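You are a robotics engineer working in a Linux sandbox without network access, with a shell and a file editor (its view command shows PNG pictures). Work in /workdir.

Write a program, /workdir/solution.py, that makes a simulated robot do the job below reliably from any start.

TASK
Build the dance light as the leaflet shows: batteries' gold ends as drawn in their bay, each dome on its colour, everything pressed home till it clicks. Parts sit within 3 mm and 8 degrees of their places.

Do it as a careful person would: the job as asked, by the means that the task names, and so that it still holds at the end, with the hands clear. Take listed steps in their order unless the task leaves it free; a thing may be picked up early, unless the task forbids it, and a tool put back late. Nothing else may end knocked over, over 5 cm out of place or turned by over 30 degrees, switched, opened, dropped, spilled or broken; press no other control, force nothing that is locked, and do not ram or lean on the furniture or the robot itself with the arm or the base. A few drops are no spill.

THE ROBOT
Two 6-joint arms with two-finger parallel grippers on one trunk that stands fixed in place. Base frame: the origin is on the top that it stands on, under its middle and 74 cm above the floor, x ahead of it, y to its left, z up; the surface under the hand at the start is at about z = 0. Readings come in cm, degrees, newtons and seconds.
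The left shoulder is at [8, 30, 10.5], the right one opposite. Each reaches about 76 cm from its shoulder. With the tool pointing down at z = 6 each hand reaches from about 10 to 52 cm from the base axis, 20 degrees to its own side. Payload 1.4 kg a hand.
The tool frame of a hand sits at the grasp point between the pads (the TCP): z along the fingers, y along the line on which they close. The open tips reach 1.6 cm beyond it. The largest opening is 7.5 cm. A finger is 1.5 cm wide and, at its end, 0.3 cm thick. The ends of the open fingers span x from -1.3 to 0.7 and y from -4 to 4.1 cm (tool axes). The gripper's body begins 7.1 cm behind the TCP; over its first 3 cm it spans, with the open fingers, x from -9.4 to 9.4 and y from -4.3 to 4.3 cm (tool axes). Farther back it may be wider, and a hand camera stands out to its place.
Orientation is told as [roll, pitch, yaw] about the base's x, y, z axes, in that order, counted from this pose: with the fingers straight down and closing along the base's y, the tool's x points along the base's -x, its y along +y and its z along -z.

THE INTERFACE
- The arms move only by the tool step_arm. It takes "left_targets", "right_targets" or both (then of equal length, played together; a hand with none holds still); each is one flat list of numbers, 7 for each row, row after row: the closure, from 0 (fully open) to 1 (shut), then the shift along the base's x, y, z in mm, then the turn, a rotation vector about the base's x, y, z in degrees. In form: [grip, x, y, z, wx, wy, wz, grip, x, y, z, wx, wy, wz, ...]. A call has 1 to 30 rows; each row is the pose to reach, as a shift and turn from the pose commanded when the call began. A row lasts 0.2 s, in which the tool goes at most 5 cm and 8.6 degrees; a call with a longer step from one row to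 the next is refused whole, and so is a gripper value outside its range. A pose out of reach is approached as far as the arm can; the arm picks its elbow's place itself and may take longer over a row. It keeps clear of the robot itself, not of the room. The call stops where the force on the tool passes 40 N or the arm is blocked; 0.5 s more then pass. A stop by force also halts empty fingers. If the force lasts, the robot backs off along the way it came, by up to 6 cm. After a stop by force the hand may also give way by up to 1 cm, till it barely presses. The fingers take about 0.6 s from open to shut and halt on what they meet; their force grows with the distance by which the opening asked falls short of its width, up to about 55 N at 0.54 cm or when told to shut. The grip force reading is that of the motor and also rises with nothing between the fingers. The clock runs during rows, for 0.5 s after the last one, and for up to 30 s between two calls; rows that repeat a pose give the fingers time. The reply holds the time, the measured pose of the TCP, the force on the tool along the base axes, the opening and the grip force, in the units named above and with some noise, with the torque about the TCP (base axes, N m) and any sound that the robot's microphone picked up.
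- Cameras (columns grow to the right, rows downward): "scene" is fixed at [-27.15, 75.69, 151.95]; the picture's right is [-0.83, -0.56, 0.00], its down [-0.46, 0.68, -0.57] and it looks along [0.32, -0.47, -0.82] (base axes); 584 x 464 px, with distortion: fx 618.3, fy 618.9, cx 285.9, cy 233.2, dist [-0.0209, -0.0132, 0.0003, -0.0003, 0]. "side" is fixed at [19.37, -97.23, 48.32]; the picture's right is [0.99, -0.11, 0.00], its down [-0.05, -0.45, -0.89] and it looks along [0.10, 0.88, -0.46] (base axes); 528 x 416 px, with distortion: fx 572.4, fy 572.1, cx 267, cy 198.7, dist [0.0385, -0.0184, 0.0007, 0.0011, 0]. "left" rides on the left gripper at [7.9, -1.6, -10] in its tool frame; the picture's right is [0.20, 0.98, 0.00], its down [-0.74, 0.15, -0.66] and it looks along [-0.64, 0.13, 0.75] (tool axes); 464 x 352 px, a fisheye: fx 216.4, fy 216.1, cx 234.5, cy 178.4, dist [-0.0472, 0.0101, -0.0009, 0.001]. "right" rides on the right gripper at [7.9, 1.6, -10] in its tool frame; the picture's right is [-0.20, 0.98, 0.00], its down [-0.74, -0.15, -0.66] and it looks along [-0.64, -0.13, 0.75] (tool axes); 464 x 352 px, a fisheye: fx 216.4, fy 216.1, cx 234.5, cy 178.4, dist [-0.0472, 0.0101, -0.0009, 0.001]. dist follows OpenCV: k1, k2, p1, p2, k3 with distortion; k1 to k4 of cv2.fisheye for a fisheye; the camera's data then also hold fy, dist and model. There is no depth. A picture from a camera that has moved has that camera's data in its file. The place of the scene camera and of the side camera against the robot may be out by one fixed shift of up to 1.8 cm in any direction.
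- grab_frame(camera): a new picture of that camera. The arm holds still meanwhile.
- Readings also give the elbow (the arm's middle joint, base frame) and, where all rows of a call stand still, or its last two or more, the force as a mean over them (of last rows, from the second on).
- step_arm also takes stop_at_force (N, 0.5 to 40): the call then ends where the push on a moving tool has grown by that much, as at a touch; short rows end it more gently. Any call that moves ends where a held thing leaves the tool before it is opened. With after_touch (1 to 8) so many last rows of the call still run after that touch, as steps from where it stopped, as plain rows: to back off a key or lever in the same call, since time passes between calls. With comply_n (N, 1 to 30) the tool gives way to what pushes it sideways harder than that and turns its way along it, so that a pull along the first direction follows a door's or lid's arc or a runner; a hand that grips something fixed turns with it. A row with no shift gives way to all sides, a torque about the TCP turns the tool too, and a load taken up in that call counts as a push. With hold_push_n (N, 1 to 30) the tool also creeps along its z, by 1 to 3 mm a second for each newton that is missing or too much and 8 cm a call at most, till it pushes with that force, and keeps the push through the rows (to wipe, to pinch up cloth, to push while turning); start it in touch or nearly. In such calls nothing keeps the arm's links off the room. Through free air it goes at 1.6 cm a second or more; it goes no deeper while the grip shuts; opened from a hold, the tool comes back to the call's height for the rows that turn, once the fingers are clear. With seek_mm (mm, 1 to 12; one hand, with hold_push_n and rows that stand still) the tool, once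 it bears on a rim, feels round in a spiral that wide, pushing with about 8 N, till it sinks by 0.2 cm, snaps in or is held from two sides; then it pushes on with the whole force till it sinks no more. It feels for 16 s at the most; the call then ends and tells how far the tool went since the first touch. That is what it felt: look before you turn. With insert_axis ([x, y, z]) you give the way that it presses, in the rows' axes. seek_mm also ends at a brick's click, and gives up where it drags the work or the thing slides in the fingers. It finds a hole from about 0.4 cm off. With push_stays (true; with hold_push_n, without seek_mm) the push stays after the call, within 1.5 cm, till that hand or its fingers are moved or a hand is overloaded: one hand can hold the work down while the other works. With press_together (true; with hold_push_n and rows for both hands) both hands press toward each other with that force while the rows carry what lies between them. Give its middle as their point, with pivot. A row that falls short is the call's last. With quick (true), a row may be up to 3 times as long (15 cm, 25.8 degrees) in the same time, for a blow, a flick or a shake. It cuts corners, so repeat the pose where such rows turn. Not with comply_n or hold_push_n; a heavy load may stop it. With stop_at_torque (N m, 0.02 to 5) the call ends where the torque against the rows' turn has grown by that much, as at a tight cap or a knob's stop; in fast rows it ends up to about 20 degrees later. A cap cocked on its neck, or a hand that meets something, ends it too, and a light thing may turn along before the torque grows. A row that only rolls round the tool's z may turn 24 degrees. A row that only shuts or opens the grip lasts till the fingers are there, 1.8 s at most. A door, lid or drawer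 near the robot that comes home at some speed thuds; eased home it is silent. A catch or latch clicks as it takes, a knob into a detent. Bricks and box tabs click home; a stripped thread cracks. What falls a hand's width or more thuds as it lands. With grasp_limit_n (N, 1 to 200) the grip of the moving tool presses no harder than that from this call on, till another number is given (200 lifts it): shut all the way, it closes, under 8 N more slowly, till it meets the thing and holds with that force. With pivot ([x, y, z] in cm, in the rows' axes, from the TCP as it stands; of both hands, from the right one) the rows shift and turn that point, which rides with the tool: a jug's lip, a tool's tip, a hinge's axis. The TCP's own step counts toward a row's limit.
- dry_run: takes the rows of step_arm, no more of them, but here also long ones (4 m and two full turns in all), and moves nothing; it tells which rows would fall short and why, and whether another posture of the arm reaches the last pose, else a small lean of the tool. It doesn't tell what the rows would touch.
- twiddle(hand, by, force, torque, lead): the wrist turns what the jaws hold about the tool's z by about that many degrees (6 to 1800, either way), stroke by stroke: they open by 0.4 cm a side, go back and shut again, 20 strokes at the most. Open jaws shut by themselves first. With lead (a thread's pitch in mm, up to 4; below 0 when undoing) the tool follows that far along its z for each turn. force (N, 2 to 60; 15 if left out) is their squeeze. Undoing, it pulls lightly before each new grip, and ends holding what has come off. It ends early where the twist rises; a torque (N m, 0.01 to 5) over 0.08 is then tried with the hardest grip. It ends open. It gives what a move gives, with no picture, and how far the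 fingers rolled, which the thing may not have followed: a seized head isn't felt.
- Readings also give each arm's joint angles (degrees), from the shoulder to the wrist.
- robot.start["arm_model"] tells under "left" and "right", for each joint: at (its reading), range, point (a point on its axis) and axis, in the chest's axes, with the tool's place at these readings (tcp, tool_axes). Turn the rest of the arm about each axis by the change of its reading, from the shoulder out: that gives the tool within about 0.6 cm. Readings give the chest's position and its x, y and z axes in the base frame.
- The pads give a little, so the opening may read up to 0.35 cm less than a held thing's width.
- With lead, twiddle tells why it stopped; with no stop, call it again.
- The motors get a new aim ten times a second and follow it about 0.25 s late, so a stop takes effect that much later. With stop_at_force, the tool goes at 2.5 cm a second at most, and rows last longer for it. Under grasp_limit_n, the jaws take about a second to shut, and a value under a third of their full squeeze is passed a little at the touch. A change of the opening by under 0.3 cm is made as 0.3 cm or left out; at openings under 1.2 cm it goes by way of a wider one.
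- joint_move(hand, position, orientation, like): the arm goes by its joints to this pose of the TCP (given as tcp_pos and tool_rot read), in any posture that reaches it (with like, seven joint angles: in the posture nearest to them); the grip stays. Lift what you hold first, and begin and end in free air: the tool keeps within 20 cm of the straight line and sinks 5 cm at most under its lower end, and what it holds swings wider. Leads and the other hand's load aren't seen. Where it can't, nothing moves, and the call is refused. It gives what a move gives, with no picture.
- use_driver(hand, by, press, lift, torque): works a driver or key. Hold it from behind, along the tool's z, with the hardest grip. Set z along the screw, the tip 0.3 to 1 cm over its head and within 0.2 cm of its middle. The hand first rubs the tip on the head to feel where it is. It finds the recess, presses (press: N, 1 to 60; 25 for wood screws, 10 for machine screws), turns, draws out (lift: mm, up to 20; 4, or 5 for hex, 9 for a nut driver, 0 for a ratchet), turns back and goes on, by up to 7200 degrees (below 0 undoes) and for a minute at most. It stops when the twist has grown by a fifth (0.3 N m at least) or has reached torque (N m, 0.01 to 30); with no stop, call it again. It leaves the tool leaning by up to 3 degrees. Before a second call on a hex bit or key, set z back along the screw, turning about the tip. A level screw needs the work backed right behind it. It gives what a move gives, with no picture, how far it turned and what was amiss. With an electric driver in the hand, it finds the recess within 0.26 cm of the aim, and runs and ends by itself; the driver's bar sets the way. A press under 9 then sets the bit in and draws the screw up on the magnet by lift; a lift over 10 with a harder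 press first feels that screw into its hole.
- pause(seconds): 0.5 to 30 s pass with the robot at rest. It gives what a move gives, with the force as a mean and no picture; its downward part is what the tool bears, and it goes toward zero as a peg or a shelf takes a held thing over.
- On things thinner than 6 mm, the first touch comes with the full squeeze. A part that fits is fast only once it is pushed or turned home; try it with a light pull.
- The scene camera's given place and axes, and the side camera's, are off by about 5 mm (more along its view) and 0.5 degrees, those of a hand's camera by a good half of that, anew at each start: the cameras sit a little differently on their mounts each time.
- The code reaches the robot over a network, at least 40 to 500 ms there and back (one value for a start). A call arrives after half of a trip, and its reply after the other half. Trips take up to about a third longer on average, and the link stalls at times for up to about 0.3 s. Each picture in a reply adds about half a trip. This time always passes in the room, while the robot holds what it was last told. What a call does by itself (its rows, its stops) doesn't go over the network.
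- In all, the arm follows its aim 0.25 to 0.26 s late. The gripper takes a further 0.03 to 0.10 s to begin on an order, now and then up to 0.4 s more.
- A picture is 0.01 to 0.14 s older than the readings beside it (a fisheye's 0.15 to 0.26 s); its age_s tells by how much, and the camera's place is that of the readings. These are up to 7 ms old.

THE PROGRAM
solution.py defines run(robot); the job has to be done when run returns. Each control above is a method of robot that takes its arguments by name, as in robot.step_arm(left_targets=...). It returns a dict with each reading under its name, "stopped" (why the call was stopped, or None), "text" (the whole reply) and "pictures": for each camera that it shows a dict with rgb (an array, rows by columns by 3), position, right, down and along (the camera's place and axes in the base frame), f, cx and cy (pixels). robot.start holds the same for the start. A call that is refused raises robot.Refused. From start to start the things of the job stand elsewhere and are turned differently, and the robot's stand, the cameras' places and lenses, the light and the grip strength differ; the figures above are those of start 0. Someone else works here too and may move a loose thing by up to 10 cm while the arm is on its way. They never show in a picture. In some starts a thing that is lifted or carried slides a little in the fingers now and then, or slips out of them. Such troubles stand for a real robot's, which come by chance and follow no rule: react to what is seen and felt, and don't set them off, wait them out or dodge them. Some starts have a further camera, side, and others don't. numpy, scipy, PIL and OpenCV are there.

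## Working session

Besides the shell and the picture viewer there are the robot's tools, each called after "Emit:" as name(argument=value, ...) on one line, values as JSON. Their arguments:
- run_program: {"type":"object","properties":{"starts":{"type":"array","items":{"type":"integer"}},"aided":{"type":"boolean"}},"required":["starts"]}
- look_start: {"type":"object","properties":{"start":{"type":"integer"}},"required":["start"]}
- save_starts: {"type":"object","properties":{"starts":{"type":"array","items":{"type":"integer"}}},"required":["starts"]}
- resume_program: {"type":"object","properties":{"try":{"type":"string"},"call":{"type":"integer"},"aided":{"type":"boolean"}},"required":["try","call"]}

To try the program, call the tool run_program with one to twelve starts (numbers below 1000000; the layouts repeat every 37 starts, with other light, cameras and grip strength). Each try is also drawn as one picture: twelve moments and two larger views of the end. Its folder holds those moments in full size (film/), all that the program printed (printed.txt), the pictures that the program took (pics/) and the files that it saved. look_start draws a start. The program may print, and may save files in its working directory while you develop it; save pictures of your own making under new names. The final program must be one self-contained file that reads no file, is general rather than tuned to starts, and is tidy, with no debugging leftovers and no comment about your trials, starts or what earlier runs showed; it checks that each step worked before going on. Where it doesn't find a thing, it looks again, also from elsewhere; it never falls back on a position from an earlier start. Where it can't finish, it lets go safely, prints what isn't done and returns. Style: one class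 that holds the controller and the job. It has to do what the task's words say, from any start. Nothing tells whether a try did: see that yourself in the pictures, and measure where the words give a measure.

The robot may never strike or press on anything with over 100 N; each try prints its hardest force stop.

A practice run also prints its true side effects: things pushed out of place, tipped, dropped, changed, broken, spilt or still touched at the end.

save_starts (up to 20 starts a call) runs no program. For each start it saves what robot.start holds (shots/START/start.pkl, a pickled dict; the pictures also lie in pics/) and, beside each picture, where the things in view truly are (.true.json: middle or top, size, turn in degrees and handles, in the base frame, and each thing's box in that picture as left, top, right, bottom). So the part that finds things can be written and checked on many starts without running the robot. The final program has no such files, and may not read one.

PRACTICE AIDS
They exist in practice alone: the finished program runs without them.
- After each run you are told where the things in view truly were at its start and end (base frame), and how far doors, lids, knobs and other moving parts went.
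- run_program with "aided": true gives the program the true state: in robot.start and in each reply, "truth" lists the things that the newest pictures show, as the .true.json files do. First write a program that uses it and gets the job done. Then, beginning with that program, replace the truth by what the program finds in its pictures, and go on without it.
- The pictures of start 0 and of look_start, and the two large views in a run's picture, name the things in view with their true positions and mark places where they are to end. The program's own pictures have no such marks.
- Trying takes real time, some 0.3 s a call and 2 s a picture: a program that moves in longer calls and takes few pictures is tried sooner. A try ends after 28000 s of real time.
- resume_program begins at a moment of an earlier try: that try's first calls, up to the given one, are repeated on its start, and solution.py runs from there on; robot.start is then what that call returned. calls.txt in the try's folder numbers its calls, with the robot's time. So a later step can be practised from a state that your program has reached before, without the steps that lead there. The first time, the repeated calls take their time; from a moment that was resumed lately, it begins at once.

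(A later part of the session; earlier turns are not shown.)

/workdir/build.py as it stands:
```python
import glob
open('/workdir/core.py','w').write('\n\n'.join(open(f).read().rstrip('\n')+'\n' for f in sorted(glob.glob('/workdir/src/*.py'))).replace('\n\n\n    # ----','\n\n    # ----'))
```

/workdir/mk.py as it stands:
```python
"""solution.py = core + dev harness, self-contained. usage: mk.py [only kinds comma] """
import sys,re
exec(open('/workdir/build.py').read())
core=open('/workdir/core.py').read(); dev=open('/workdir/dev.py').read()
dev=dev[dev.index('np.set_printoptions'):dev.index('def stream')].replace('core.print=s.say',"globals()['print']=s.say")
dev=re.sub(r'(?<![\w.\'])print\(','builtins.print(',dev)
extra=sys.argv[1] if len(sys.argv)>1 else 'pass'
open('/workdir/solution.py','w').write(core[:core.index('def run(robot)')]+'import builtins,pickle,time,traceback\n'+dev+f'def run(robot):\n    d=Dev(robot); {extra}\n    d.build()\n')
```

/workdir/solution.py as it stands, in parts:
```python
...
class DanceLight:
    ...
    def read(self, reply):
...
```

```bash
cd /workdir && cat src/n_handle.py
```

```text
    # ---- handling a part

    def inspect(self, arm, part):
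        """Looks closely at a loose part, from as many sides as it takes to be sure how it lies."""
        middle, views = middle_of(part.kind, part.pose), []
        reach = 22 if part.kind in ('ball', 'cover') else 16
        choices = np.vstack([self.viewpoints(arm, middle, reach + more, 48, 2000, 1.5) for more in (0, 5, 11)])
        sights = (self.tool(arm, choices) @ arm.seat)[:, :3, 3] - middle
        cost, apart, fit = 2 * angle_between(sights, Z) + 10 * norm(sights), np.full(len(choices), 45.0), -1
        for _ in range(min(5, len(choices))):
            best = (cost + np.abs(choices - arm.q).max(1) - 7 * np.minimum(apart, 35 + 5 * len(views))).argmin()
            apart = np.minimum(apart, angle_between(sights, sights[best]))
            views += self.tour(arm, [choices[best]])
            if len(views) >= 2 + (part.kind in ('knob', 'ball', 'spindle')):
                pose, fit, lead = locate_closely(views, part, levels_near(self.room.floors + self.deck(), middle))
                self.note('inspect', len(views), middle_of(part.kind, pose) - middle, pose[:3, 2], fit, lead)
                if fit > KINDS[part.kind].least + 0.2 and lead > 0.1 or fit < KINDS[part.kind].least - 0.15 or len(views) > 3:
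                    break
        if fit < KINDS[part.kind].least:
            self.doubt(part)
            raise Setback('the %s is not where it was seen' % part.kind)
        part.pose = pose

    def doubt(self, part):
        """Forgets a part, so that it is looked for anew."""
        self.mistakes.append(part)
        self.parts = [other for other in self.parts if other is not part]

    def resight(self, views, part, pose, axes, spread, sways=(0,), reach=0.6):
        """Where a part is, and how well it fits there, going by pictures that are all taken from about one side."""
        poses = axes @ turn(1, np.array(sways)) @ invert(axes) @ pose
        rough = scan(views, part, poses, reach, 0.08, middle_of(part.kind, pose) - views[-1].pose[:3, 3], 0.15)[0]
        pose = refine(views, part.kind, rough, rough @ invert(pose) @ axes, spread, (0.15, 0.1, 0.1))
        return pose, match(views, part.kind, pose)

    def pick(self, part, plan):
        """Takes hold of a part, with a last look at it from just above."""
        arm, middle, take = plan.arm, middle_of(part.kind, part.pose), plan.take
        self.set_grip(arm, plan.grip.opening)
        self.travel(arm, self.postures(arm, shift(0, 0, HOVER) @ take))
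        view = mask_hand(self.look(arm), arm.width + 0.2, 0)
        if not hidden(view, middle[None] + 0.5 * Z, self.solids(part), 0.3)[0]:
            near, far = (self.resight([view], part, part.pose, shift(middle), [0.15, 0.15, 0.1, 0.5, 0.5, 1.5], reach=reach)
                         for reach in (0.6, 1.6))
            pose, fit = far if far[1] > max(near[1], 0.3) + 0.15 else near
            self.note('hover', middle_of(part.kind, pose) - middle, fit, looks_right([view], part, pose), near[1], far[1])
            if fit + 0.2 * looks_right([view], part, pose) < 0.17:
                raise Setback('the %s is no longer under the hand' % part.kind)
            if fit > 0.35 + 0.1 * (part.kind == 'ball'):
                take, part.pose = pose @ invert(part.pose) @ take, pose
        self.glide(arm, shift(0, 0, 0.7) @ take)
        self.glide(arm, take, 0.25)
        self.settle(arm, take, FINGER_TIP * Z, [0.13, 0.13, 0.16], 3)
        self.set_grip(arm, 0, grasp_limit_n=GRIP_FORCE if plan.grip.firm else NIP_FORCE)
        if plan.grip.width == NIP_WIDTH:
            self.nip_deeper(arm, plan.grip)
        elif 0 < arm.width - plan.grip.width - plan.grip.play[1] < 0.5:  # the fingertips also hold what the part lies on
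            self.note('wide', arm.width)
            self.shut_again(arm, plan.grip, shift(0, 0, 0.35) @ self.tool(arm))
        grasp = invert(self.tool(arm)) @ part.pose
        pinch = apply(grasp, plan.height * Z)
        arm.held, part.grip, part.pinch, part.grasp = part, plan.grip, pinch * [1, 0, 1], shift(0, -pinch[1], 0) @ grasp
        part.built = False
        self.note('shut', arm.width, pinch)
        if not self.is_held(arm) or plan.grip.firm and arm.width < plan.grip.width - 0.25:
            self.let_go(arm)
            raise Setback('the fingers missed the %s' % part.kind)

    def nip_deeper(self, arm, grip):
        """Goes deeper over the ball's globe till the opening shows that the fingertips have enough of it."""
        for _ in range(2):
            if NIP_WIDTH - 1.3 < arm.width < NIP_WIDTH - 0.12:
                now, wanted = np.sqrt(BALL_LYING ** 2 - (np.array([arm.width, NIP_WIDTH]) + 0.15) ** 2 / 4)
                self.note('nip', arm.width, now - wanted)
                self.shut_again(arm, grip, self.tool(arm) @ shift(0, 0, min(now - wanted, 0.7)))

    def shut_again(self, arm, grip, tool):
        self.set_grip(arm, grip.opening)
        self.glide(arm, tool, 0.15)
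        self.set_grip(arm, 0)

    def lift(self, arm):
        self.glide(arm, shift(0, 0, 1) @ self.tool(arm), 0.4)
        self.glide(arm, shift(0, 0, HOVER - 0.5) @ self.tool(arm))

    def is_held(self, arm):
        grip = arm.held.grip
        return grip.play[0] < arm.width - grip.width < grip.play[1]

    def see_held(self, arm, views, sways=(0,)):
        """Learns from pictures how the part sits in the fingers."""
        part, tool = arm.held, self.tool(arm)
        if not self.is_held(arm):
            raise Setback('the %s has slipped' % part.kind)
        views = [mask_hand(view, arm.width + 0.3, 0) for view in views]
        for view in views:
            view.pose, view.plain = tool @ invert(view.tool) @ view.pose, False
        before = tool @ part.grasp
        pose, fit = self.resight(views, part, before, tool @ shift(part.pinch), [0.1, 0.1, 0.1, 0.7, 1.5, 0.7], sways)
        part.grasp = invert(tool) @ pose
        self.note('held', apply(pose, KINDS[part.kind].nose * Z) - apply(before, KINDS[part.kind].nose * Z),
                  angle_between(pose[:3, 2], before[:3, 2]), fit, arm.width)

    def see_ball(self, arm, goal):
        """Learns how the ball hangs over the spindle, with the other hand's camera looking on from the side."""
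        other, spindle = self.other(arm), next(part for part in self.parts if part.kind == 'spindle')
        if is_parked(other):
            target = goal[:3, 3] - 2 * Z
            choices = np.vstack([self.viewpoints(other, target, reach, 88, 5000) for reach in (20, 24, 28, 33)])
            sights = (self.tool(other, choices) @ other.seat)[:, :3, 3] - target
            cost = 2 * np.abs(angle_between(sights, Z) - 78) - 90 * np.abs(unit(sights) @ self.tool(arm)[:3, 1]) + 2 * norm(sights)
            view = next((view for q in choices[np.argsort(cost)[:4]] for view in self.tour(other, [q])), None)
            if view is None:
                return
            place = goal @ invert(arm.held.seat) @ spindle.seat
            seen, fit = self.resight([view], spindle, place, place, [0.1, 0.1, 0.1, 0.05, 0.05, 0.05])
            self.note('spindle', (seen - place)[:3, 3], fit, view.pose[:3, 3] - goal[:3, 3], self.tool(arm)[:3, 1])
            other.correction = place @ invert(seen) if fit > 0.3 else np.eye(4)
        else:
            view = self.look(other)
        view.pose, view.field, view.tool = other.correction @ view.pose, view.free, self.tool(arm)
        self.see_held(arm, [self.look(arm), view], np.arange(-26, 27, 2))

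    def holding_at(self, arm, goal, like):
        """The tool's pose, near another, that puts the held part at a goal."""
        part = arm.held
        return nearest_twin(part.kind, goal, like @ part.grasp) @ invert(part.grasp)

    def bring_over(self, arm, leave):
        """Holds the part over its seat and looks at both; gives the seat's pose and the tool's pose there."""
        part, checked = arm.held, False
        for _ in range(4):
            goal = self.kit @ part.seat
            above = shift(0, 0, KINDS[part.kind].clear + 1.5) @ self.holding_at(arm, goal, leave)
            aside = shift(2.5 * unit(self.kit[:3, :3] @ (HUB - part.seat[:3, 3] + 0.1 * X) * [1, 1, 0]) + 1.5 * Z) @ above
            q = self.postures(arm, np.array([aside, shift(0, 0, 1.5) @ above, above]))
            q = q[joint_margin(q) > 0]
            if not len(q):
                raise NoWay('the place of the %s is out of reach' % part.kind)
            self.travel(arm, q[np.minimum(self.gap(arm, q), 1.0).argmax()])
            self.forget_kit(0.05, 0.15)
            views = [self.look(arm)]
            kit = self.sight_kit(arm, views[0])
            if kit is None and not checked:
                self.find_base(arm)
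                checked = True
            elif norm((self.kit @ part.seat - goal)[:3, 3]) < 1:
                self.glide(arm, above)
                views.append(self.look(arm))
                kit = next(kit for kit in (self.sight_kit(arm, views[1]), kit, self.kit) if kit is not None)
                self.see_held(arm, views)
                goal = kit @ part.seat
                if part.kind == 'ball':
                    self.see_ball(arm, goal)
                tool = self.holding_at(arm, goal, leave)
                if joint_margin(self.postures(arm, tool)) > -1:
                    return goal, tool
            (leave,), (score,) = self.options(arm, part, self.kit @ part.seat, invert(part.grasp)[None], part.grip, True)
            if not score > -3:
                break
        raise Setback('the %s cannot be brought over its place in this grasp' % part.kind)

    def press_home(self, arm, point, forces):
        """Presses the held part down where it is, harder and harder till it clicks, and eases off without pulling."""
        tool, sunk = self.tool(arm), 0.1
        for force in forces:
            if not arm.held.fast:
                self.press(arm, tool, point, force)
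                sunk = max(0.1, (tool - self.tool(arm))[2, 3] - FLEX * force)
                self.note('press', force, (self.tool(arm) - tool)[:3, 3], arm.force, arm.held.fast, self.reply['stopped'])
        self.press(arm, shift(0, 0, -sunk) @ tool, point, 0)

    def peck(self, arm, goal, tool):
        """Feels for the hole, always where it most likely is, and presses there; True once the part sits in it."""
        part, kind = arm.held, KINDS[arm.held.kind]
        nose, mouth = apply(part.grasp, kind.nose * Z), apply(goal, kind.nose * Z)
        swings = part.kind == 'ball'  # it is held so far from its nose that a touch may turn it in the fingers
        steps = np.arange(-0.72, 0.73, 0.04)
        holes = np.stack(combinations(steps, steps, steps[::2]), 1).reshape(len(steps) ** 2, -1, 3)
        watcher, grasp = arm if is_parked(self.other(arm)) else self.other(arm), part.grasp
        sight = unit(apply(self.tool(watcher), watcher.seat[:3, 3]) - mouth)
        doubt = (min(0.08 + 0.012 * norm(nose - part.pinch), 0.13) ** 2 * np.eye(3) + 0.17 ** 2 * np.outer(sight, sight)
                 + 0.08 ** 2 * np.outer(Z, Z))
        # How likely it is that the hole is at each place and depth, and that this grasp can make the part click, or cannot.
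        belief = np.multiply.outer([0.9, 0.1], (1 + (holes @ np.linalg.inv(doubt) * holes).sum(-1) / 4) ** -3.5)
        places, depths = holes[:, 0] * [1, 1, 0], holes[0, :, 2]
        nearness = np.exp(-(norm(places[:, None] - places) / kind.catch) ** 2 / 2)
        bias, presses = np.zeros(3), 0

        def miss():
            return apply(self.tool(arm), nose) - mouth

        def likely(height):
            return (1 + (height / 0.1) ** 2 / 3) ** -2
        self.glide(arm, shift(0, 0, kind.clear + 0.4) @ tool, 0.4)
        for count in range(14):
            sought = belief[int(belief[1].sum() > 0.7 * belief.sum())]
            aim = places[(nearness @ sought.sum(1)).argmax()] + Z * np.average(depths, weights=sought.sum(0))
            if count:
                self.glide(arm, shift(miss() * [1, 1, 0] + (aim[2] + kind.rim + 0.35) * Z) @ tool, 0.3)
                if swings:
                    part.grasp = grasp
                    self.see_ball(arm, goal)
                    nose, tool = apply(part.grasp, kind.nose * Z), self.holding_at(arm, goal, tool)
            seated = shift(aim - bias) @ tool
            hover = shift(0, 0, kind.rim + (0.3 if count else 0.45)) @ seated
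            self.glide(arm, hover, 0.3)
            self.settle(arm, hover, nose, [0.08, 0.08, 0.27], 2)
            way = self.line(arm, shift(0, 0, kind.rim - 0.2) @ seated)
            for height in (kind.rim / 2, 0) if swings else (0,):
                self.press(arm, shift(0, 0, height) @ seated, mouth, 2, way)
                touch, way = miss(), ()
                if touch[2] > aim[2] + height + 0.3:
                    break
            bias += 0.5 * (touch - aim) * [1, 1, 0]
            inside = 0.9 * np.exp(-(norm(places - touch * [1, 1, 0]) / (1.2 * kind.catch)) ** 3)[:, None]
            sunk = belief * inside * likely(touch[2] - depths - 0.08)
            stuck = belief * (1 - inside) * (likely(touch[2] - depths - kind.rim + 0.08) + 0.003)
            chance = sunk[0].sum() / (sunk + stuck).sum()
            self.note('peck', aim, touch, arm.force[2], chance, sunk[1].sum() / (sunk + stuck).sum())
            if not part.fast and not (-0.9 < touch[2] < kind.rim + 0.7 + 9 * (count < 2) and self.is_held(arm)):
                break
            if chance > 0.12 or part.fast:
                self.press_home(arm, mouth, (18, 25) if chance > 0.4 else (18,))
                sunk[0] *= 0.03 if chance > 0.4 else 0.2
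                presses += 1
            if part.fast:
                return True
            if swings and touch[2] < aim[2] + 0.4:
                self.see_ball(arm, goal)
                if norm((self.place_of(part) - goal)[:3, 3]) < 0.55:
                    return True
            elif sunk.sum() > 0.9 * (sunk + stuck).sum():
                return True
            belief = (sunk + stuck) / (sunk + stuck).sum()
            if presses > 3 or self.unfastened():
                break
        self.glide(arm, shift(miss() * [1, 1, 0] + (kind.clear + 1.5) * Z) @ tool, 0.5)
        return False

    def hook(self, arm, goal, tool):
        """Sets the cover into its close recess with one corner first, then presses; True once it has clicked."""
        inset, height, tilt, yaw = HOOKING.T
        for count, (x, y) in enumerate(2 * [(1, 1), (-1, -1), (1, -1), (-1, 1)]):
            corner, steep = goal @ shift(PLATE * [x, y, 0]), 1 + 0.3 * (count > 3)
            tools = (corner @ shift(-x * inset, -y * inset, height) @ turn(0, -2.7 * y * steep * tilt)
                     @ turn(1, 4.8 * x * steep * tilt) @ turn(2, yaw) @ invert(corner) @ tool)
            q = self.postures(arm, tools[1:])
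            if not joint_margin(q).min() > -1 or not self.is_held(arm):
                continue
            self.glide(arm, tools[0], 0.3)
            self.settle(arm, tools[0], apply(invert(tool), corner[:3, 3]), [0.1, 0.1, 0.25], 2)
            load = np.minimum(np.arange(len(q)) / 3, 1)[:, None] * wind_up(arm.side, q[0], goal[:3, 3], 4)
            self.send(arm, self.lead(arm, q) + load)
            self.note('hook', count, untwist(invert(goal) @ self.tool(arm) @ invert(tool) @ goal), arm.force)
            self.press_home(arm, goal[:3, 3], (18, 25))
            if arm.held.fast:
                return True
            self.glide(arm, shift(0, 0, 1.2) @ self.tool(arm), 0.4)
        return False

    def insert(self, part, plan):
        """Leaves the held part in its place, pressed home if this grasp can do that."""
        feel = self.hook if part.kind == 'cover' else self.peck
        for _ in range(3 if part.kind in ('cover', 'ball') else 2):
            if feel(plan.arm, *self.bring_over(plan.arm, plan.leave)):
                return self.let_go(plan.arm, built=True)
            if self.unfastened():
                raise Setback('a %s has come loose' % self.unfastened()[0].kind)
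        raise Setback('the %s did not click home' % part.kind)

    def unfastened(self):
        return [part for part in self.parts if part.built and not part.fast]

    def fasten(self, part):
        """Takes a part that sits loose in its place in the grasp that is best for pressing, and presses it home."""
        self.find_base(self.arms[int(self.kit[1, 3] < 0)])
        homes = self.ends(part, self.kit @ part.seat, self.arms, True)
        plan = self.carry(part, homes, homes)
        part.pose, plan.take = shift(0, 0, 0.3) @ self.kit @ part.seat, shift(0, 0, 0.3) @ plan.take
        self.note('fasten', part.kind, plan.arm.name, plan.take[:3, 2], plan.score)
        try:
            if not np.isfinite(plan.score):
                raise NoWay('there is no way to press the %s' % part.kind)
            self.pick(part, plan)
        except Setback:
            part.built = False
            self.failures.append(plan.leave)
            raise
        self.press_home(plan.arm, part.pose[:3, 3], (18, 26))
        if part.fast:
            return self.let_go(plan.arm, built=True)
        self.failures.append(plan.leave)
        self.lift(plan.arm)
        self.insert(part, plan)

    def lay_down(self, arm, rest, leave):
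        part = arm.held
        tool, middle = self.holding_at(arm, rest, leave), middle_of(part.kind, rest)
        self.travel(arm, self.postures(arm, shift(0, 0, HOVER) @ tool))
        self.glide(arm, shift(0, 0, 0.5) @ tool)
        self.press(arm, tool, middle, 2)
        self.press(arm, self.tool(arm), middle, 0)
        part.pose = shift((self.tool(arm) - tool)[:3, 3] * [1, 1, 0]) @ rest
        self.let_go(arm)

    def put_aside(self, arm):
        """Lays down what the hand holds, where it can well be taken again."""
        part = arm.held
        rests = [rest for _, rest in self.rests(part, self.ends(part, self.kit @ part.seat, self.arms, True), 3)]
        as_held = shift(0, 0, -(skin(part.kind, 8) @ (self.tool(arm) @ part.grasp)[2, :3]).min())
        as_held[:3, :3] = (self.tool(arm) @ part.grasp)[:3, :3]
        makeshifts = list(shift(self.free_spots(part)) @ as_held)
        costs = np.r_[np.linspace(0, 4, len(rests)), np.full(len(makeshifts), 14)]
        rests = np.reshape(rests + makeshifts, (-1, 1, 4, 4))
        tools = rests @ spins(part.kind) @ invert(part.grasp)
        scores = np.minimum(self.rate(arm, part, tools, part.grip), 4) - costs[:, None]
        if not np.isfinite(scores).any():
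            self.squeeze = min(self.squeeze + 0.2, MOST_SQUEEZE)
            raise Setback('there is no place for the %s' % part.kind)
        rest, spin = np.unravel_index(scores.argmax(), scores.shape)
        self.failures.append(tools[rest, spin])
        self.lay_down(arm, rests[rest, 0], tools[rest, spin])

    def let_go(self, arm, built=False):
        self.set_grip(arm, arm.held.grip.width + RELEASE_GAP)
        arm.held.built, arm.held = built, None
        self.lift(arm)

    def build_in(self, part):
        """Brings a loose part home, by way of a better place on the table if need be."""
        for _ in range(4):
            arm, pose = self.plan(part, self.arms).arm, part.pose
            self.inspect(arm, part)
            plan = self.plan(part, self.arms if angle_between(pose[:3, 2], part.pose[:3, 2]) > 40 else [arm])
            if plan.arm is not arm:
                continue
            if not np.isfinite(plan.score):
                if self.squeeze == MOST_SQUEEZE:
                    self.doubt(part)
                self.squeeze = min(self.squeeze + 0.2, MOST_SQUEEZE)
                raise Setback('there is no way to take the %s' % part.kind)
            self.note('plan', plan.arm.name, plan.rest is None or plan.rest[:3, 3], plan.score, plan.grip.width, plan.take[:3, 2], plan.leave[:3, 2],
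                      self.postures(plan.arm, plan.leave))
            try:
                self.pick(part, plan)
                self.lift(plan.arm)
                self.squeeze = SQUEEZE
                if plan.rest is None:
                    return self.insert(part, plan)
                self.lay_down(plan.arm, plan.rest, plan.leave)
            except Setback:
                self.failures += [plan.take, plan.leave]
                raise
        raise Setback('the %s could not be brought into a good grasp' % part.kind)
```

```bash
cd /workdir && python3 mk.py && python3 -c "import ast;ast.parse(open('solution.py').read())" && cp -r src src_041 && cp solution.py fallback_041.py && df -h /workdir | tail -1 && du -sh runs
```

```text
/dev/vda        252G   15G   67G  19% /
13G	runs
```

Emit:
run_program(starts=[73,74,77,78,80,83,84,85,86,87,88,100])

```text
start 73: the program ran to its end; ended at 2975 s after 1520 calls; force stops 0; side effects: none; picture: runs/041_start73/film.png
truly, at the start (base frame, cm): dance light base middle [21.9, 4.3, 2.6], turned 29.0 degrees; battery middle [25.5, 28.2, 2.1], turned -90.0 degrees; battery middle [25.5, 22.6, 2.1], turned -90.0 degrees; battery cover middle [28.0, 36.0, 1.7], turned -90.0 degrees; led bulb middle [46.6, 22.2, 1.5], turned 79.0 degrees; led bulb middle [33.2, 29.1, 1.5], turned 17.0 degrees; led bulb middle [34.0, 24.2, 1.5], turned 168.0 degrees; led bulb middle [45.6, 33.6, 1.5], turned -94.0 degrees; led bulb middle [42.4, 22.3, 1.5], turned 92.0 degrees; led bulb middle [40.2, 42.4, 0.7], turned 112.0 degrees; red dome middle [54.9, -32.9, 1.4], turned 53.0 degrees; orange dome middle [15.4, -17.2, 1.4], turned -172.0 degrees; yellow dome middle [41.9, -41.0, 1.4], turned -51.0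 degrees; green dome middle [29.1, -19.1, 2.2], turned -140.0 degrees; blue dome middle [43.0, -27.8, 2.2], turned 70.0 degrees; purple dome middle [21.5, -23.1, 2.2], turned 83.0 degrees
truly, at the end (base frame, cm): dance light base middle [21.9, 4.4, 2.6], turned 29.0 degrees; battery middle [13.6, 2.7, 2.1], turned 28.0 degrees; battery middle [16.0, -1.8, 2.1], turned 29.0 degrees; battery cover middle [14.8, 0.5, 4.5], turned -151.0 degrees; led bulb middle [28.8, 3.0, 5.3], turned 67.0 degrees; led bulb middle [19.9, 8.4, 5.3], turned 71.0 degrees; led bulb middle [19.8, 3.2, 5.3], turned -126.0 degrees; led bulb middle [28.9, 8.2, 5.3], turned 13.0 degrees; led bulb middle [24.5, 10.9, 5.3], turned 26.0 degrees; led bulb middle [24.3, 0.5, 5.3], turned -138.0 degrees; red dome middle [28.9, 8.2, 5.8], turned 153.0 degrees; orange dome middle [24.5, 10.9, 5.8], turned 21.0 degrees; yellow dome middle [19.9, 8.4, 5.8], turned 87.0 degrees; green dome middle [19.8, 3.2, 5.8], turned -38.0 degrees; blue dome middle [24.3, 0.5, 5.8], turned -46.0 degrees; purple dome middle [28.8, 3.0, 5.8], turned -44.0 degrees
[316] Setback: the fingers missed the bulb
[790] Setback: the bulb did not click home
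[813] Setback: the right arm fell short
[1145] Setback: the fingers missed the dome
[1520] The dance light is built.

start 74: the program ran to its end; ended at 2222 s after 1290 calls; force stops 0; side effects: none; picture: runs/041_start74/film.png
truly, at the start (base frame, cm): dance light base middle [34.9, -7.5, 2.6], turned -81.0 degrees; battery middle [25.5, 18.2, 2.1], turned -90.0 degrees; battery middle [25.5, 12.6, 2.1], turned -90.0 degrees; battery cover middle [28.0, 26.0, 1.7], turned -90.0 degrees; led bulb middle [43.5, 31.8, 0.7], turned 43.0 degrees; led bulb middle [33.0, 6.8, 0.7], turned 37.0 degrees; led bulb middle [43.1, 24.3, 1.5], turned -114.0 degrees; led bulb middle [46.8, 12.7, 1.5], turned 122.0 degrees; led bulb middle [51.3, 30.4, 0.7], turned 56.0 degrees; led bulb middle [32.0, 14.0, 1.5], turned 119.0 degrees; red dome middle [45.2, -50.8, 1.4], turned -161.0 degrees; orange dome middle [15.4, -27.4, 1.4], turned -179.0 degrees; yellow dome middle [29.5, -41.7, 2.2], turned 66.0 degrees; green dome middle [17.0, -32.8, 1.4], turned 65.0 degrees; blue dome middle [30.5, -27.8, 2.5], turned -90.0 degrees; purple dome middle [24.0, -24.6, 2.2], turned -129.0 degrees
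truly, at the end (base frame, cm): dance light base middle [34.9, -7.5, 2.6], turned -82.0 degrees; battery middle [36.2, 0.9, 2.1], turned -82.0 degrees; battery middle [31.2, 0.1, 2.1], turned -82.0 degrees; battery cover middle [33.7, 0.5, 4.5], turned -81.0 degrees; led bulb middle [36.1, -15.4, 5.3], turned 161.0 degrees; led bulb middle [39.4, -7.0, 5.3], turned -51.0 degrees; led bulb middle [31.2, -13.5, 5.3], turned -164.0 degrees; led bulb middle [40.1, -12.2, 5.3], turned 146.0 degrees; led bulb middle [30.5, -8.4, 5.3], turned 10.0 degrees; red dome middle [36.1, -15.4, 5.8], turned 99.0 degrees; orange dome middle [40.1, -12.2, 5.8], turned 118.0 degrees; yellow dome middle [39.4, -7.0, 5.8], turned 75.0 degrees; green dome middle [34.5, -5.1, 5.8], turned -32.0 degrees; blue dome middle [30.5, -8.4, 5.8], turned 30.0 degrees; purple dome middle [31.2, -13.5, 5.8], turned -81.0 degrees; speed wheel middle [30.9, -18.5, 4.9], turned -47.0 degrees
[1081] Setback: row 10 steps farther than a row can; nothing moved
[1289] The dance light is built.

start 77: the program ran to its end; ended at 2669 s after 1440 calls; force stops 0; side effects: none; picture: runs/041_start77/film.png
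truly, at the start (base frame, cm): dance light base middle [34.6, 15.4, 2.6], turned -170.0 degrees; battery middle [25.5, 38.2, 2.1], turned -90.0 degrees; battery middle [25.5, 32.6, 2.1], turned -90.0 degrees; battery cover middle [28.0, 46.0, 1.7], turned -90.0 degrees; led bulb middle [37.9, 44.1, 1.5], turned 177.0 degrees; led bulb middle [31.1, 30.1, 1.5], turned -99.0 degrees; led bulb middle [41.2, 37.0, 1.5], turned -38.0 degrees; led bulb middle [43.9, 30.2, 1.5], turned -98.0 degrees; led bulb middle [42.2, 43.3, 1.5], turned 98.0 degrees; led bulb middle [34.0, 33.3, 1.5], turned 107.0 degrees; red dome middle [36.0, -17.9, 2.2], turned -58.0 degrees; orange dome middle [30.2, -15.6, 2.2], turned -88.0 degrees; yellow dome middle [32.2, -23.9, 2.2], turned 2.0 degrees; green dome middle [21.6, -19.5, 2.2], turned 35.0 degrees; blue dome middle [46.5, -20.4, 2.2], turned -11.0 degrees; purple dome middle [16.6, -13.5, 1.4], turned -173.0 degrees
truly, at the end (base frame, cm): dance light base middle [35.9, 14.8, 2.6], turned -169.0 degrees; battery middle [44.3, 13.8, 2.1], turned -170.0 degrees; battery middle [43.4, 18.8, 2.1], turned -170.0 degrees; battery cover middle [43.9, 16.3, 4.5], turned -170.0 degrees; led bulb middle [29.8, 18.2, 5.3], turned 83.0 degrees; led bulb middle [31.4, 9.4, 5.3], turned -48.0 degrees; led bulb middle [36.5, 10.3, 5.3], turned 155.0 degrees; led bulb middle [34.9, 19.2, 5.3], turned 73.0 degrees; led bulb middle [38.3, 15.2, 5.3], turned 25.0 degrees; led bulb middle [28.0, 13.3, 5.3], turned -26.0 degrees; red dome middle [28.0, 13.3, 5.8], turned -118.0 degrees; orange dome middle [31.4, 9.4, 5.8], turned -119.0 degrees; yellow dome middle [36.5, 10.3, 5.8], turned -107.0 degrees; green dome middle [38.3, 15.2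, 5.8], turned 87.0 degrees; blue dome middle [34.9, 19.2, 5.8], turned 86.0 degrees; purple dome middle [29.8, 18.2, 5.8], turned 58.0 degrees
[989] Setback: the right arm fell short
[1440] The dance light is built.

start 78: the program ran to its end; ended at 2432 s after 1365 calls; force stops 0; side effects: none; picture: runs/041_start78/film.png
truly, at the start (base frame, cm): dance light base middle [22.8, -8.0, 2.6], turned 50.0 degrees; battery middle [22.2, 17.5, 2.1], turned 108.0 degrees; battery middle [25.5, 12.6, 2.1], turned -90.0 degrees; battery cover middle [27.3, 29.4, 1.7], turned -113.0 degrees; led bulb middle [50.9, 13.4, 0.7], turned 21.0 degrees; led bulb middle [31.0, 21.2, 1.5], turned 142.0 degrees; led bulb middle [43.0, 14.3, 1.5], turned 151.0 degrees; led bulb middle [49.2, 23.0, 1.5], turned 176.0 degrees; led bulb middle [47.0, 32.3, 0.7], turned 24.0 degrees; led bulb middle [36.6, 6.0, 0.7], turned 76.0 degrees; red dome middle [33.0, -32.0, 2.2], turned -35.0 degrees; orange dome middle [14.8, -39.7, 1.4], turned -62.0 degrees; yellow dome middle [35.6, -40.0, 2.2], turned 17.0 degrees; green dome middle [25.4, -33.9, 2.2], turned -126.0 degrees; blue dome middle [29.0, -47.6, 1.4], turned -131.0 degrees; purple dome middle [15.6, -32.8, 1.4], turned 168.0 degrees
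truly, at the end (base frame, cm): dance light base middle [22.8, -8.0, 2.6], turned 50.0 degrees; battery middle [19.5, -15.8, 2.1], turned 50.0 degrees; battery middle [15.6, -12.5, 2.1], turned 50.0 degrees; battery cover middle [17.6, -14.2, 4.5], turned -130.0 degrees; led bulb middle [22.9, -1.0, 5.3], turned 82.0 degrees; led bulb middle [19.5, -4.9, 5.3], turned 20.0 degrees; red dome middle [28.0, -1.9, 5.8], turned 62.0 degrees; orange dome middle [22.9, -1.0, 5.8], turned 45.0 degrees; yellow dome middle [19.5, -4.9, 5.8], turned -120.0 degrees; green dome middle [21.2, -9.8, 5.8], turned -3.0 degrees; blue dome middle [26.4, -10.8, 5.8], turned -126.0 degrees; purple dome middle [29.7, -6.8, 5.8], turned -64.0 degrees; speed wheel middle [33.7, -3.8, 4.9], turned 9.0 degrees; ball spindle middle [24.6, -5.9, 7.9], turned 173.0 degrees; mirror ball middle [24.6, -5.9, 15.4], turned -29.0 degrees; white t-shirt middle [47.2, 47.0, 4.1], its own corners (two of the hem, then the upper outer ends) [[47.6, 55.0, 0.5], [49.5, 47.0, 0.5], [37.1, 45.3, 0.5], [54.3, 52.8, 0.7]], the middle of its top edge [41.2, 38.5, 0.6], 16% lying open
[383] Setback: the bulb is not where it was seen
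[1365] The dance light is built.

start 80: the program ran to its end; ended at 2540 s after 1260 calls; force stops 0; side effects: none; picture: runs/041_start80/film.png
truly, at the start (base frame, cm): dance light base middle [28.8, 8.8, 2.6], turned -91.0 degrees; battery middle [20.5, 33.2, 2.1], turned -90.0 degrees; battery middle [20.5, 27.6, 2.1], turned -90.0 degrees; battery cover middle [23.0, 41.0, 1.7], turned -90.0 degrees; led bulb middle [32.7, 27.7, 1.5], turned -152.0 degrees; led bulb middle [49.7, 30.5, 0.7], turned 163.0 degrees; led bulb middle [25.2, 25.7, 1.5], turned -157.0 degrees; led bulb middle [36.1, 40.5, 1.5], turned 162.0 degrees; led bulb middle [39.3, 26.1, 1.5], turned -98.0 degrees; led bulb middle [43.4, 36.7, 1.5], turned -84.0 degrees; red dome middle [28.6, -20.5, 2.2], turned -87.0 degrees; orange dome middle [24.1, -22.1, 2.2], turned 3.0 degrees; yellow dome middle [34.7, -29.2, 2.2], turned -163.0 degrees; green dome middle [25.7, -14.7, 2.2], turned -51.0 degrees; blue dome middle [16.0, -3.1, 1.4], turned 149.0 degrees; purple dome middle [13.5, -17.7, 1.4], turned 125.0 degrees
truly, at the end (base frame, cm): dance light base middle [28.8, 8.8, 2.6], turned -91.0 degrees; battery middle [31.5, 16.8, 2.1], turned -91.0 degrees; battery middle [26.4, 16.9, 2.1], turned -91.0 degrees; battery cover middle [29.0, 16.9, 4.5], turned -92.0 degrees; led bulb middle [33.2, 3.3, 5.3], turned -66.0 degrees; led bulb middle [28.9, 11.2, 5.3], turned -159.0 degrees; led bulb middle [24.2, 3.5, 5.3], turned -49.0 degrees; led bulb middle [33.3, 8.5, 5.3], turned -126.0 degrees; led bulb middle [28.6, 0.8, 5.3], turned 12.0 degrees; led bulb middle [24.3, 8.7, 5.3], turned 14.0 degrees; red dome middle [28.6, 0.8, 5.8], turned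 -35.0 degrees; orange dome middle [33.2, 3.3, 5.8], turned -47.0 degrees; yellow dome middle [33.3, 8.5, 5.8], turned 0.0 degrees; green dome middle [28.9, 11.2, 5.8], turned 98.0 degrees; blue dome middle [24.3, 8.7, 5.8], turned -156.0 degrees; purple dome middle [24.2, 3.5, 5.8], turned 142.0 degrees
[1260] The dance light is built.

start 83: the program ran to its end; ended at 2966 s after 1338 calls; force stops 0; side effects: none; picture: runs/041_start83/film.png
truly, at the start (base frame, cm): dance light base middle [31.0, 7.9, 2.6], turned 126.0 degrees; battery middle [25.5, 33.2, 2.1], turned -90.0 degrees; battery middle [25.5, 27.6, 2.1], turned -90.0 degrees; battery cover middle [28.0, 41.0, 1.7], turned -90.0 degrees; led bulb middle [51.7, 23.3, 0.7], turned 10.0 degrees; led bulb middle [46.8, 25.3, 1.5], turned -124.0 degrees; led bulb middle [41.1, 46.7, 0.7], turned -85.0 degrees; led bulb middle [35.7, 44.0, 1.5], turned 158.0 degrees; led bulb middle [38.7, 26.7, 1.5], turned 42.0 degrees; led bulb middle [33.1, 29.7, 1.5], turned -177.0 degrees; red dome middle [32.6, -14.5, 2.2], turned -67.0 degrees; orange dome middle [15.4, -16.9, 1.4], turned -176.0 degrees; yellow dome middle [46.2, -25.1, 2.2], turned 152.0 degrees; green dome middle [23.5, -10.2, 2.2], turned 67.0 degrees; blue dome middle [55.2, -39.4, 1.4], turned -56.0 degrees; purple dome middle [18.0, -24.2, 1.4], turned 66.0 degrees
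truly, at the end (base frame, cm): dance light base middle [31.0, 7.9, 2.6], turned 126.0 degrees; battery middle [33.6, -0.2, 2.1], turned 125.0 degrees; battery middle [37.7, 2.8, 2.1], turned 125.0 degrees; battery cover middle [35.7, 1.3, 4.5], turned 125.0 degrees; led bulb middle [27.2, 5.4, 5.3], turned -42.0 degrees; led bulb middle [32.4, 5.9, 5.3], turned -76.0 degrees; led bulb middle [34.5, 10.7, 5.3], turned 108.0 degrees; led bulb middle [26.3, 14.4, 5.3], turned 84.0 degrees; led bulb middle [24.2, 9.7, 5.3], turned -171.0 degrees; led bulb middle [31.5, 14.9, 5.3], turned -39.0 degrees; red dome middle [26.3, 14.4, 5.8], turned 76.0 degrees; orange dome middle [24.2, 9.7, 5.8], turned 54.0 degrees; yellow dome middle [27.2, 5.4, 5.8], turned -174.0 degrees; green dome middle [32.4, 5.9, 5.8], turned 55.0 degrees; blue dome middle [34.5, 10.7, 5.8], turned 177.0 degrees; purple dome middle [31.5, 14.9, 5.8], turned -98.0 degrees
[589] Setback: the fingers missed the bulb
[1142] Setback: the ball is not where it was seen
[1338] The dance light is built.

start 84: the program ran to its end; ended at 3126 s after 1441 calls; force stops 0; side effects: none; picture: runs/041_start84/film.png
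truly, at the start (base frame, cm): dance light base middle [24.4, -8.2, 2.6], turned 174.0 degrees; battery middle [25.5, 18.2, 2.1], turned -90.0 degrees; battery middle [25.5, 12.6, 2.1], turned -90.0 degrees; battery cover middle [28.0, 26.0, 1.7], turned -90.0 degrees; led bulb middle [44.3, 30.1, 1.5], turned -118.0 degrees; led bulb middle [36.1, 26.5, 1.5], turned 140.0 degrees; led bulb middle [42.8, 27.2, 1.5], turned -96.0 degrees; led bulb middle [40.1, 10.4, 1.5], turned 148.0 degrees; led bulb middle [35.9, 18.3, 1.5], turned 87.0 degrees; led bulb middle [49.2, 18.6, 1.5], turned -15.0 degrees; red dome middle [35.6, -46.9, 1.4], turned -147.0 degrees; orange dome middle [16.8, -27.2, 1.4], turned 134.0 degrees; yellow dome middle [34.1, -22.6, 1.9], turned 123.0 degrees; green dome middle [19.7, -40.5, 1.4], turned 8.0 degrees; blue dome middle [30.3, -19.6, 1.4], turned 123.0 degrees; purple dome middle [24.0, -24.7, 2.2], turned -178.0 degrees
truly, at the end (base frame, cm): dance light base middle [24.4, -8.2, 2.6], turned 174.0 degrees; battery middle [32.7, -6.5, 2.2], turned 173.0 degrees; battery middle [32.2, -11.6, 2.1], turned 174.0 degrees; battery cover middle [32.5, -9.0, 4.5], turned 173.0 degrees; led bulb middle [16.5, -7.3, 5.3], turned 80.0 degrees; led bulb middle [26.8, -8.4, 5.3], turned -72.0 degrees; led bulb middle [19.6, -3.1, 5.3], turned 49.0 degrees; led bulb middle [24.7, -3.7, 5.3], turned -80.0 degrees; led bulb middle [18.6, -12.0, 5.3], turned 81.0 degrees; red dome middle [16.5, -7.3, 5.8], turned 0.0 degrees; orange dome middle [18.6, -12.0, 5.8], turned -117.0 degrees; yellow dome middle [23.7, -12.6, 5.8], turned -17.0 degrees; green dome middle [26.8, -8.4, 5.8], turned 167.0 degrees; blue dome middle [24.7, -3.7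, 5.8], turned 165.0 degrees; purple dome middle [19.6, -3.1, 5.8], turned -83.0 degrees; speed wheel middle [14.8, -1.5, 4.9], turned -153.0 degrees
[297] Setback: the bulb is not where it was seen
[383] Setback: the fingers missed the bulb
[610] Setback: the bulb is not where it was seen
[1441] The dance light is built.

start 85: the program ran to its end; ended at 2527 s after 1439 calls; force stops 0; side effects: none; picture: runs/041_start85/film.png
truly, at the start (base frame, cm): dance light base middle [28.8, 8.8, 2.6], turned -156.0 degrees; battery middle [20.5, 33.2, 2.1], turned -90.0 degrees; battery middle [20.5, 27.6, 2.1], turned -90.0 degrees; battery cover middle [21.7, 43.3, 1.7], turned -103.0 degrees; led bulb middle [45.8, 26.6, 0.7], turned -28.0 degrees; led bulb middle [43.2, 29.5, 1.5], turned 175.0 degrees; led bulb middle [44.5, 46.7, 0.7], turned 40.0 degrees; led bulb middle [25.5, 29.2, 1.5], turned -115.0 degrees; led bulb middle [37.4, 24.8, 1.5], turned -37.0 degrees; led bulb middle [40.6, 49.0, 0.7], turned -104.0 degrees; red dome middle [25.7, -22.3, 2.2], turned 69.0 degrees; orange dome middle [11.5, -10.1, 1.4], turned -89.0 degrees; yellow dome middle [30.1, -29.1, 2.2], turned 155.0 degrees; green dome middle [18.5, -10.9, 2.2], turned -177.0 degrees; blue dome middle [44.2, -27.0, 2.2], turned 28.0 degrees; purple dome middle [19.9, -23.3, 2.2], turned -106.0 degrees
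truly, at the end (base frame, cm): dance light base middle [28.8, 8.8, 2.6], turned -156.0 degrees; battery middle [37.2, 9.7, 2.1], turned -156.0 degrees; battery middle [35.2, 14.4, 2.1], turned -156.0 degrees; battery cover middle [36.2, 12.0, 4.5], turned -156.0 degrees; led bulb middle [30.4, 4.6, 5.3], turned -42.0 degrees; led bulb middle [26.8, 12.8, 5.3], turned 130.0 degrees; led bulb middle [22.0, 10.8, 5.3], turned 94.0 degrees; led bulb middle [31.0, 9.8, 5.3], turned 87.0 degrees; red dome middle [21.4, 5.6, 5.8], turned 173.0 degrees; orange dome middle [25.6, 2.5, 5.8], turned -169.0 degrees; yellow dome middle [30.4, 4.6, 5.8], turned -34.0 degrees; green dome middle [31.0, 9.8, 5.8], turned 109.0 degrees; blue dome middle [26.8, 12.8, 5.8], turned 110.0 degrees; purple dome middle [22.0, 10.8, 5.8], turned 52.0 degrees; speed wheel middle [17.1, 9.8, 4.9], turned -46.0 degrees; ball spindle middle [26.2, 7.7, 7.9], turned -54.0 degrees
[482] Setback: the fingers missed the bulb
[658] Setback: the left arm was stopped: stopped in row 5 (left hand): the held thing left the tool; the commanded p
[1439] The dance light is built.

start 86: the program ran to its end; ended at 2959 s after 1421 calls; force stops 0; side effects: none; picture: runs/041_start86/film.png
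truly, at the start (base frame, cm): dance light base middle [25.9, 2.4, 2.6], turned -100.0 degrees; battery middle [25.5, 28.2, 2.1], turned -90.0 degrees; battery middle [28.1, 22.8, 2.1], turned -3.0 degrees; battery cover middle [28.0, 36.0, 1.7], turned -90.0 degrees; led bulb middle [48.3, 32.7, 1.5], turned -90.0 degrees; led bulb middle [42.6, 24.0, 1.5], turned -88.0 degrees; led bulb middle [49.0, 20.0, 1.5], turned -145.0 degrees; led bulb middle [35.8, 34.1, 1.5], turned 176.0 degrees; led bulb middle [49.3, 24.1, 1.5], turned 120.0 degrees; led bulb middle [34.7, 26.6, 1.5], turned -135.0 degrees; red dome middle [36.1, -16.4, 2.2], turned -21.0 degrees; orange dome middle [18.2, -15.0, 1.4], turned -115.0 degrees; yellow dome middle [45.0, -31.9, 2.2], turned 157.0 degrees; green dome middle [23.3, -18.5, 2.2], turned 50.0 degrees; blue dome middle [36.6, -32.0, 2.2], turned -50.0 degrees; purple dome middle [28.2, -30.6, 2.2], turned 82.0 degrees
truly, at the end (base frame, cm): dance light base middle [25.9, 2.4, 2.6], turned -100.0 degrees; battery middle [29.8, 9.9, 2.1], turned -101.0 degrees; battery middle [24.8, 10.8, 2.1], turned -100.0 degrees; battery cover middle [27.3, 10.4, 4.5], turned -100.0 degrees; led bulb middle [21.4, 3.0, 5.3], turned 107.0 degrees; led bulb middle [30.3, 1.4, 5.3], turned -72.0 degrees; led bulb middle [20.5, -2.1, 5.3], turned 113.0 degrees; led bulb middle [24.5, -5.4, 5.3], turned 178.0 degrees; led bulb middle [29.4, -3.7, 5.3], turned 20.0 degrees; led bulb middle [26.3, 4.8, 5.3], turned -84.0 degrees; red dome middle [24.5, -5.4, 5.8], turned -21.0 degrees; orange dome middle [29.4, -3.7, 5.8], turned -61.0 degrees; yellow dome middle [30.3, 1.4, 5.8], turned -31.0 degrees; green dome middle [26.3, 4.8, 5.8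], turned -115.0 degrees; blue dome middle [21.4, 3.0, 5.8], turned -32.0 degrees; purple dome middle [20.5, -2.1, 5.8], turned 104.0 degrees
[342] Setback: the bulb is not where it was seen
[568] Setback: the fingers missed the bulb
[1421] The dance light is built.

start 87: the program ran to its end; ended at 2657 s after 1481 calls; force stops 0; side effects: none; picture: runs/041_start87/film.png
truly, at the start (base frame, cm): dance light base middle [22.0, 0.6, 2.6], turned 10.0 degrees; battery middle [25.5, 28.2, 2.1], turned -90.0 degrees; battery middle [25.5, 22.6, 2.1], turned -90.0 degrees; battery cover middle [26.8, 38.2, 1.7], turned -162.0 degrees; led bulb middle [51.6, 23.3, 0.7], turned 17.0 degrees; led bulb middle [44.6, 28.1, 1.5], turned -156.0 degrees; led bulb middle [32.9, 23.0, 1.5], turned -104.0 degrees; led bulb middle [43.9, 33.3, 1.5], turned 180.0 degrees; led bulb middle [41.7, 39.3, 1.5], turned 39.0 degrees; led bulb middle [31.3, 29.1, 1.5], turned 84.0 degrees; red dome middle [29.6, -32.6, 2.2], turned 54.0 degrees; orange dome middle [23.9, -14.9, 2.2], turned -67.0 degrees; yellow dome middle [38.0, -33.1, 2.2], turned -23.0 degrees; green dome middle [16.0, -17.2, 1.4], turned 109.0 degrees; blue dome middle [34.2, -17.9, 2.2], turned 4.0 degrees; purple dome middle [16.4, -22.9, 1.4], turned 1.0 degrees
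truly, at the end (base frame, cm): dance light base middle [22.0, 0.6, 2.6], turned 10.0 degrees; battery middle [13.6, 1.7, 2.1], turned 9.0 degrees; battery middle [14.4, -3.3, 2.1], turned 10.0 degrees; battery cover middle [14.0, -0.8, 4.5], turned 10.0 degrees; led bulb middle [26.5, 5.9, 5.3], turned -129.0 degrees; led bulb middle [29.9, 1.9, 5.3], turned 158.0 degrees; led bulb middle [28.0, -2.9, 5.3], turned 15.0 degrees; led bulb middle [19.6, 0.2, 5.3], turned 54.0 degrees; led bulb middle [22.9, -3.8, 5.3], turned 88.0 degrees; led bulb middle [21.4, 5.1, 5.3], turned 3.0 degrees; red dome middle [29.9, 1.9, 5.8], turned -45.0 degrees; orange dome middle [26.5, 5.9, 5.8], turned 64.0 degrees; yellow dome middle [21.4, 5.1, 5.8], turned 88.0 degrees; green dome middle [19.6, 0.2, 5.8], turned 68.0 degrees; blue dome middle [22.9, -3.8, 5.8], turned -46.0 degrees; purple dome middle [28.0, -2.9, 5.8], turned -32.0 degrees
[461] Setback: the fingers missed the bulb
[471] Setback: the bulb is not where it was seen
[1481] The dance light is built.

start 88: the program ran to its end; ended at 2569 s after 1477 calls; force stops 0; side effects: none; picture: runs/041_start88/film.png
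truly, at the start (base frame, cm): dance light base middle [33.5, -8.6, 2.6], turned -9.0 degrees; battery middle [25.5, 18.2, 2.1], turned -90.0 degrees; battery middle [25.5, 12.6, 2.1], turned -90.0 degrees; battery cover middle [28.0, 26.0, 1.7], turned -90.0 degrees; led bulb middle [47.4, 28.0, 1.5], turned -98.0 degrees; led bulb middle [48.4, 10.4, 1.5], turned -89.0 degrees; led bulb middle [37.1, 31.6, 0.7], turned 73.0 degrees; led bulb middle [36.4, 9.7, 1.5], turned 35.0 degrees; led bulb middle [39.4, 11.6, 1.5], turned 108.0 degrees; led bulb middle [35.8, 17.6, 1.5], turned 113.0 degrees; red dome middle [37.0, -43.7, 2.2], turned -65.0 degrees; orange dome middle [17.9, -41.7, 1.4], turned -34.0 degrees; yellow dome middle [52.6, -39.1, 1.4], turned 0.0 degrees; green dome middle [14.9, -23.6, 1.4], turned 84.0 degrees; blue dome middle [35.6, -23.9, 2.2], turned -72.0 degrees; purple dome middle [29.1, -35.6, 2.2], turned -32.0 degrees
truly, at the end (base frame, cm): dance light base middle [33.5, -8.6, 2.6], turned -9.0 degrees; battery middle [25.9, -4.8, 2.1], turned -11.0 degrees; battery middle [25.1, -9.8, 2.1], turned -9.0 degrees; battery cover middle [25.5, -7.3, 4.5], turned 171.0 degrees; led bulb middle [38.1, -13.9, 5.3], turned 106.0 degrees; led bulb middle [34.4, -4.2, 5.3], turned -148.0 degrees; led bulb middle [39.5, -5.0, 5.3], turned 74.0 degrees; led bulb middle [31.1, -8.2, 5.3], turned -34.0 degrees; led bulb middle [33.0, -13.1, 5.3], turned 12.0 degrees; led bulb middle [41.4, -9.9, 5.3], turned -67.0 degrees; red dome middle [41.4, -9.9, 5.8], turned 45.0 degrees; orange dome middle [39.5, -5.0, 5.8], turned 9.0 degrees; yellow dome middle [34.4, -4.2, 5.8], turned -166.0 degrees; green dome middle [31.1, -8.2, 5.8], turned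 8.0 degrees; blue dome middle [33.0, -13.1, 5.8], turned -76.0 degrees; purple dome middle [38.1, -13.9, 5.8], turned -23.0 degrees
[455] Setback: the fingers missed the bulb
[482] Setback: the left arm was stopped: stopped in row 10 (left hand): the held thing left the tool; the commanded 
[559] Setback: row 9 steps farther than a row can; nothing moved
[1476] The dance light is built.

start 100: the program ran to its end; ended at 2514 s after 1409 calls; force stops 0; side effects: none; picture: runs/041_start100/film.png
truly, at the start (base frame, cm): dance light base middle [19.9, 9.3, 2.6], turned -177.0 degrees; battery middle [20.5, 33.2, 2.1], turned -90.0 degrees; battery middle [20.5, 27.6, 2.1], turned -90.0 degrees; battery cover middle [22.1, 46.5, 1.5], turned -92.0 degrees; led bulb middle [26.1, 28.2, 1.5], turned 111.0 degrees; led bulb middle [46.0, 43.3, 0.8], turned -59.0 degrees; led bulb middle [39.1, 23.0, 0.7], turned -130.0 degrees; led bulb middle [36.5, 40.7, 1.5], turned -134.0 degrees; led bulb middle [30.1, 40.3, 1.5], turned -139.0 degrees; led bulb middle [30.5, 26.5, 1.5], turned -114.0 degrees; red dome middle [33.1, -28.8, 2.2], turned -123.0 degrees; orange dome middle [14.2, -12.6, 1.4], turned 5.0 degrees; yellow dome middle [27.9, -12.3, 2.2], turned 93.0 degrees; green dome middle [19.1, -12.3, 2.2], turned -29.0 degrees; blue dome middle [39.4, -22.8, 2.2], turned -150.0 degrees; purple dome middle [13.4, -25.4, 1.4], turned 105.0 degrees
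truly, at the end (base frame, cm): dance light base middle [19.9, 9.3, 2.6], turned -177.0 degrees; battery middle [28.1, 7.2, 2.1], turned -177.0 degrees; battery middle [27.9, 12.3, 2.1], turned -177.0 degrees; battery cover middle [28.0, 9.7, 4.5], turned 3.0 degrees; led bulb middle [11.9, 8.9, 5.3], turned 85.0 degrees; led bulb middle [19.9, 4.8, 5.3], turned -126.0 degrees; led bulb middle [14.3, 13.6, 5.3], turned -89.0 degrees; red dome middle [11.9, 8.9, 5.8], turned -114.0 degrees; orange dome middle [14.7, 4.6, 5.8], turned 73.0 degrees; yellow dome middle [19.9, 4.8, 5.8], turned -47.0 degrees; green dome middle [22.3, 9.4, 5.8], turned 84.0 degrees; blue dome middle [19.5, 13.8, 5.8], turned 59.0 degrees; purple dome middle [14.3, 13.6, 5.8], turned 81.0 degrees; speed wheel middle [9.3, 14.4, 4.9], turned 71.0 degrees; ball spindle middle [17.1, 9.2, 7.9], turned 112.0 degrees; mirror ball middle [17.1, 9.2, 15.4], turned 125.0 degrees
[783] Setback: the dome is no longer under the hand
[1107] Setback: the dome is not where it was seen
[1409] The dance light is built.
```

```bash
cd /workdir; for d in runs/041_*; do echo $d snaps $(grep -c '\] snap' $d/log.txt) pops $(grep -c '\] pop' $d/log.txt) thud $(grep -c -i thud $d/calls.txt) TRACE $(grep -c TRACE $d/log.txt); done; ls runs/041_start73 | grep -v snap; ls runs/041_start73/film
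```

```text
runs/041_start100 snaps 20 pops 2 thud 0 TRACE 0
runs/041_start73 snaps 18 pops 0 thud 0 TRACE 0
runs/041_start74 snaps 18 pops 0 thud 0 TRACE 1
runs/041_start77 snaps 20 pops 2 thud 0 TRACE 0
runs/041_start78 snaps 18 pops 0 thud 0 TRACE 0
runs/041_start80 snaps 19 pops 1 thud 0 TRACE 0
runs/041_start83 snaps 19 pops 1 thud 0 TRACE 0
runs/041_start84 snaps 18 pops 0 thud 0 TRACE 0
runs/041_start85 snaps 18 pops 0 thud 0 TRACE 0
runs/041_start86 snaps 19 pops 1 thud 0 TRACE 0
runs/041_start87 snaps 18 pops 0 thud 0 TRACE 0
runs/041_start88 snaps 18 pops 0 thud 0 TRACE 1
calls.pkl
calls.txt
film
film.png
log.txt
pics
printed.txt
solution.py
views.pkl
00_0s.png
01_54s.png
02_131s.png
03_236s.png
04_369s.png
05_750s.png
06_929s.png
07_1299s.png
08_1601s.png
09_1973s.png
10_2689s.png
11_2975s.png
```

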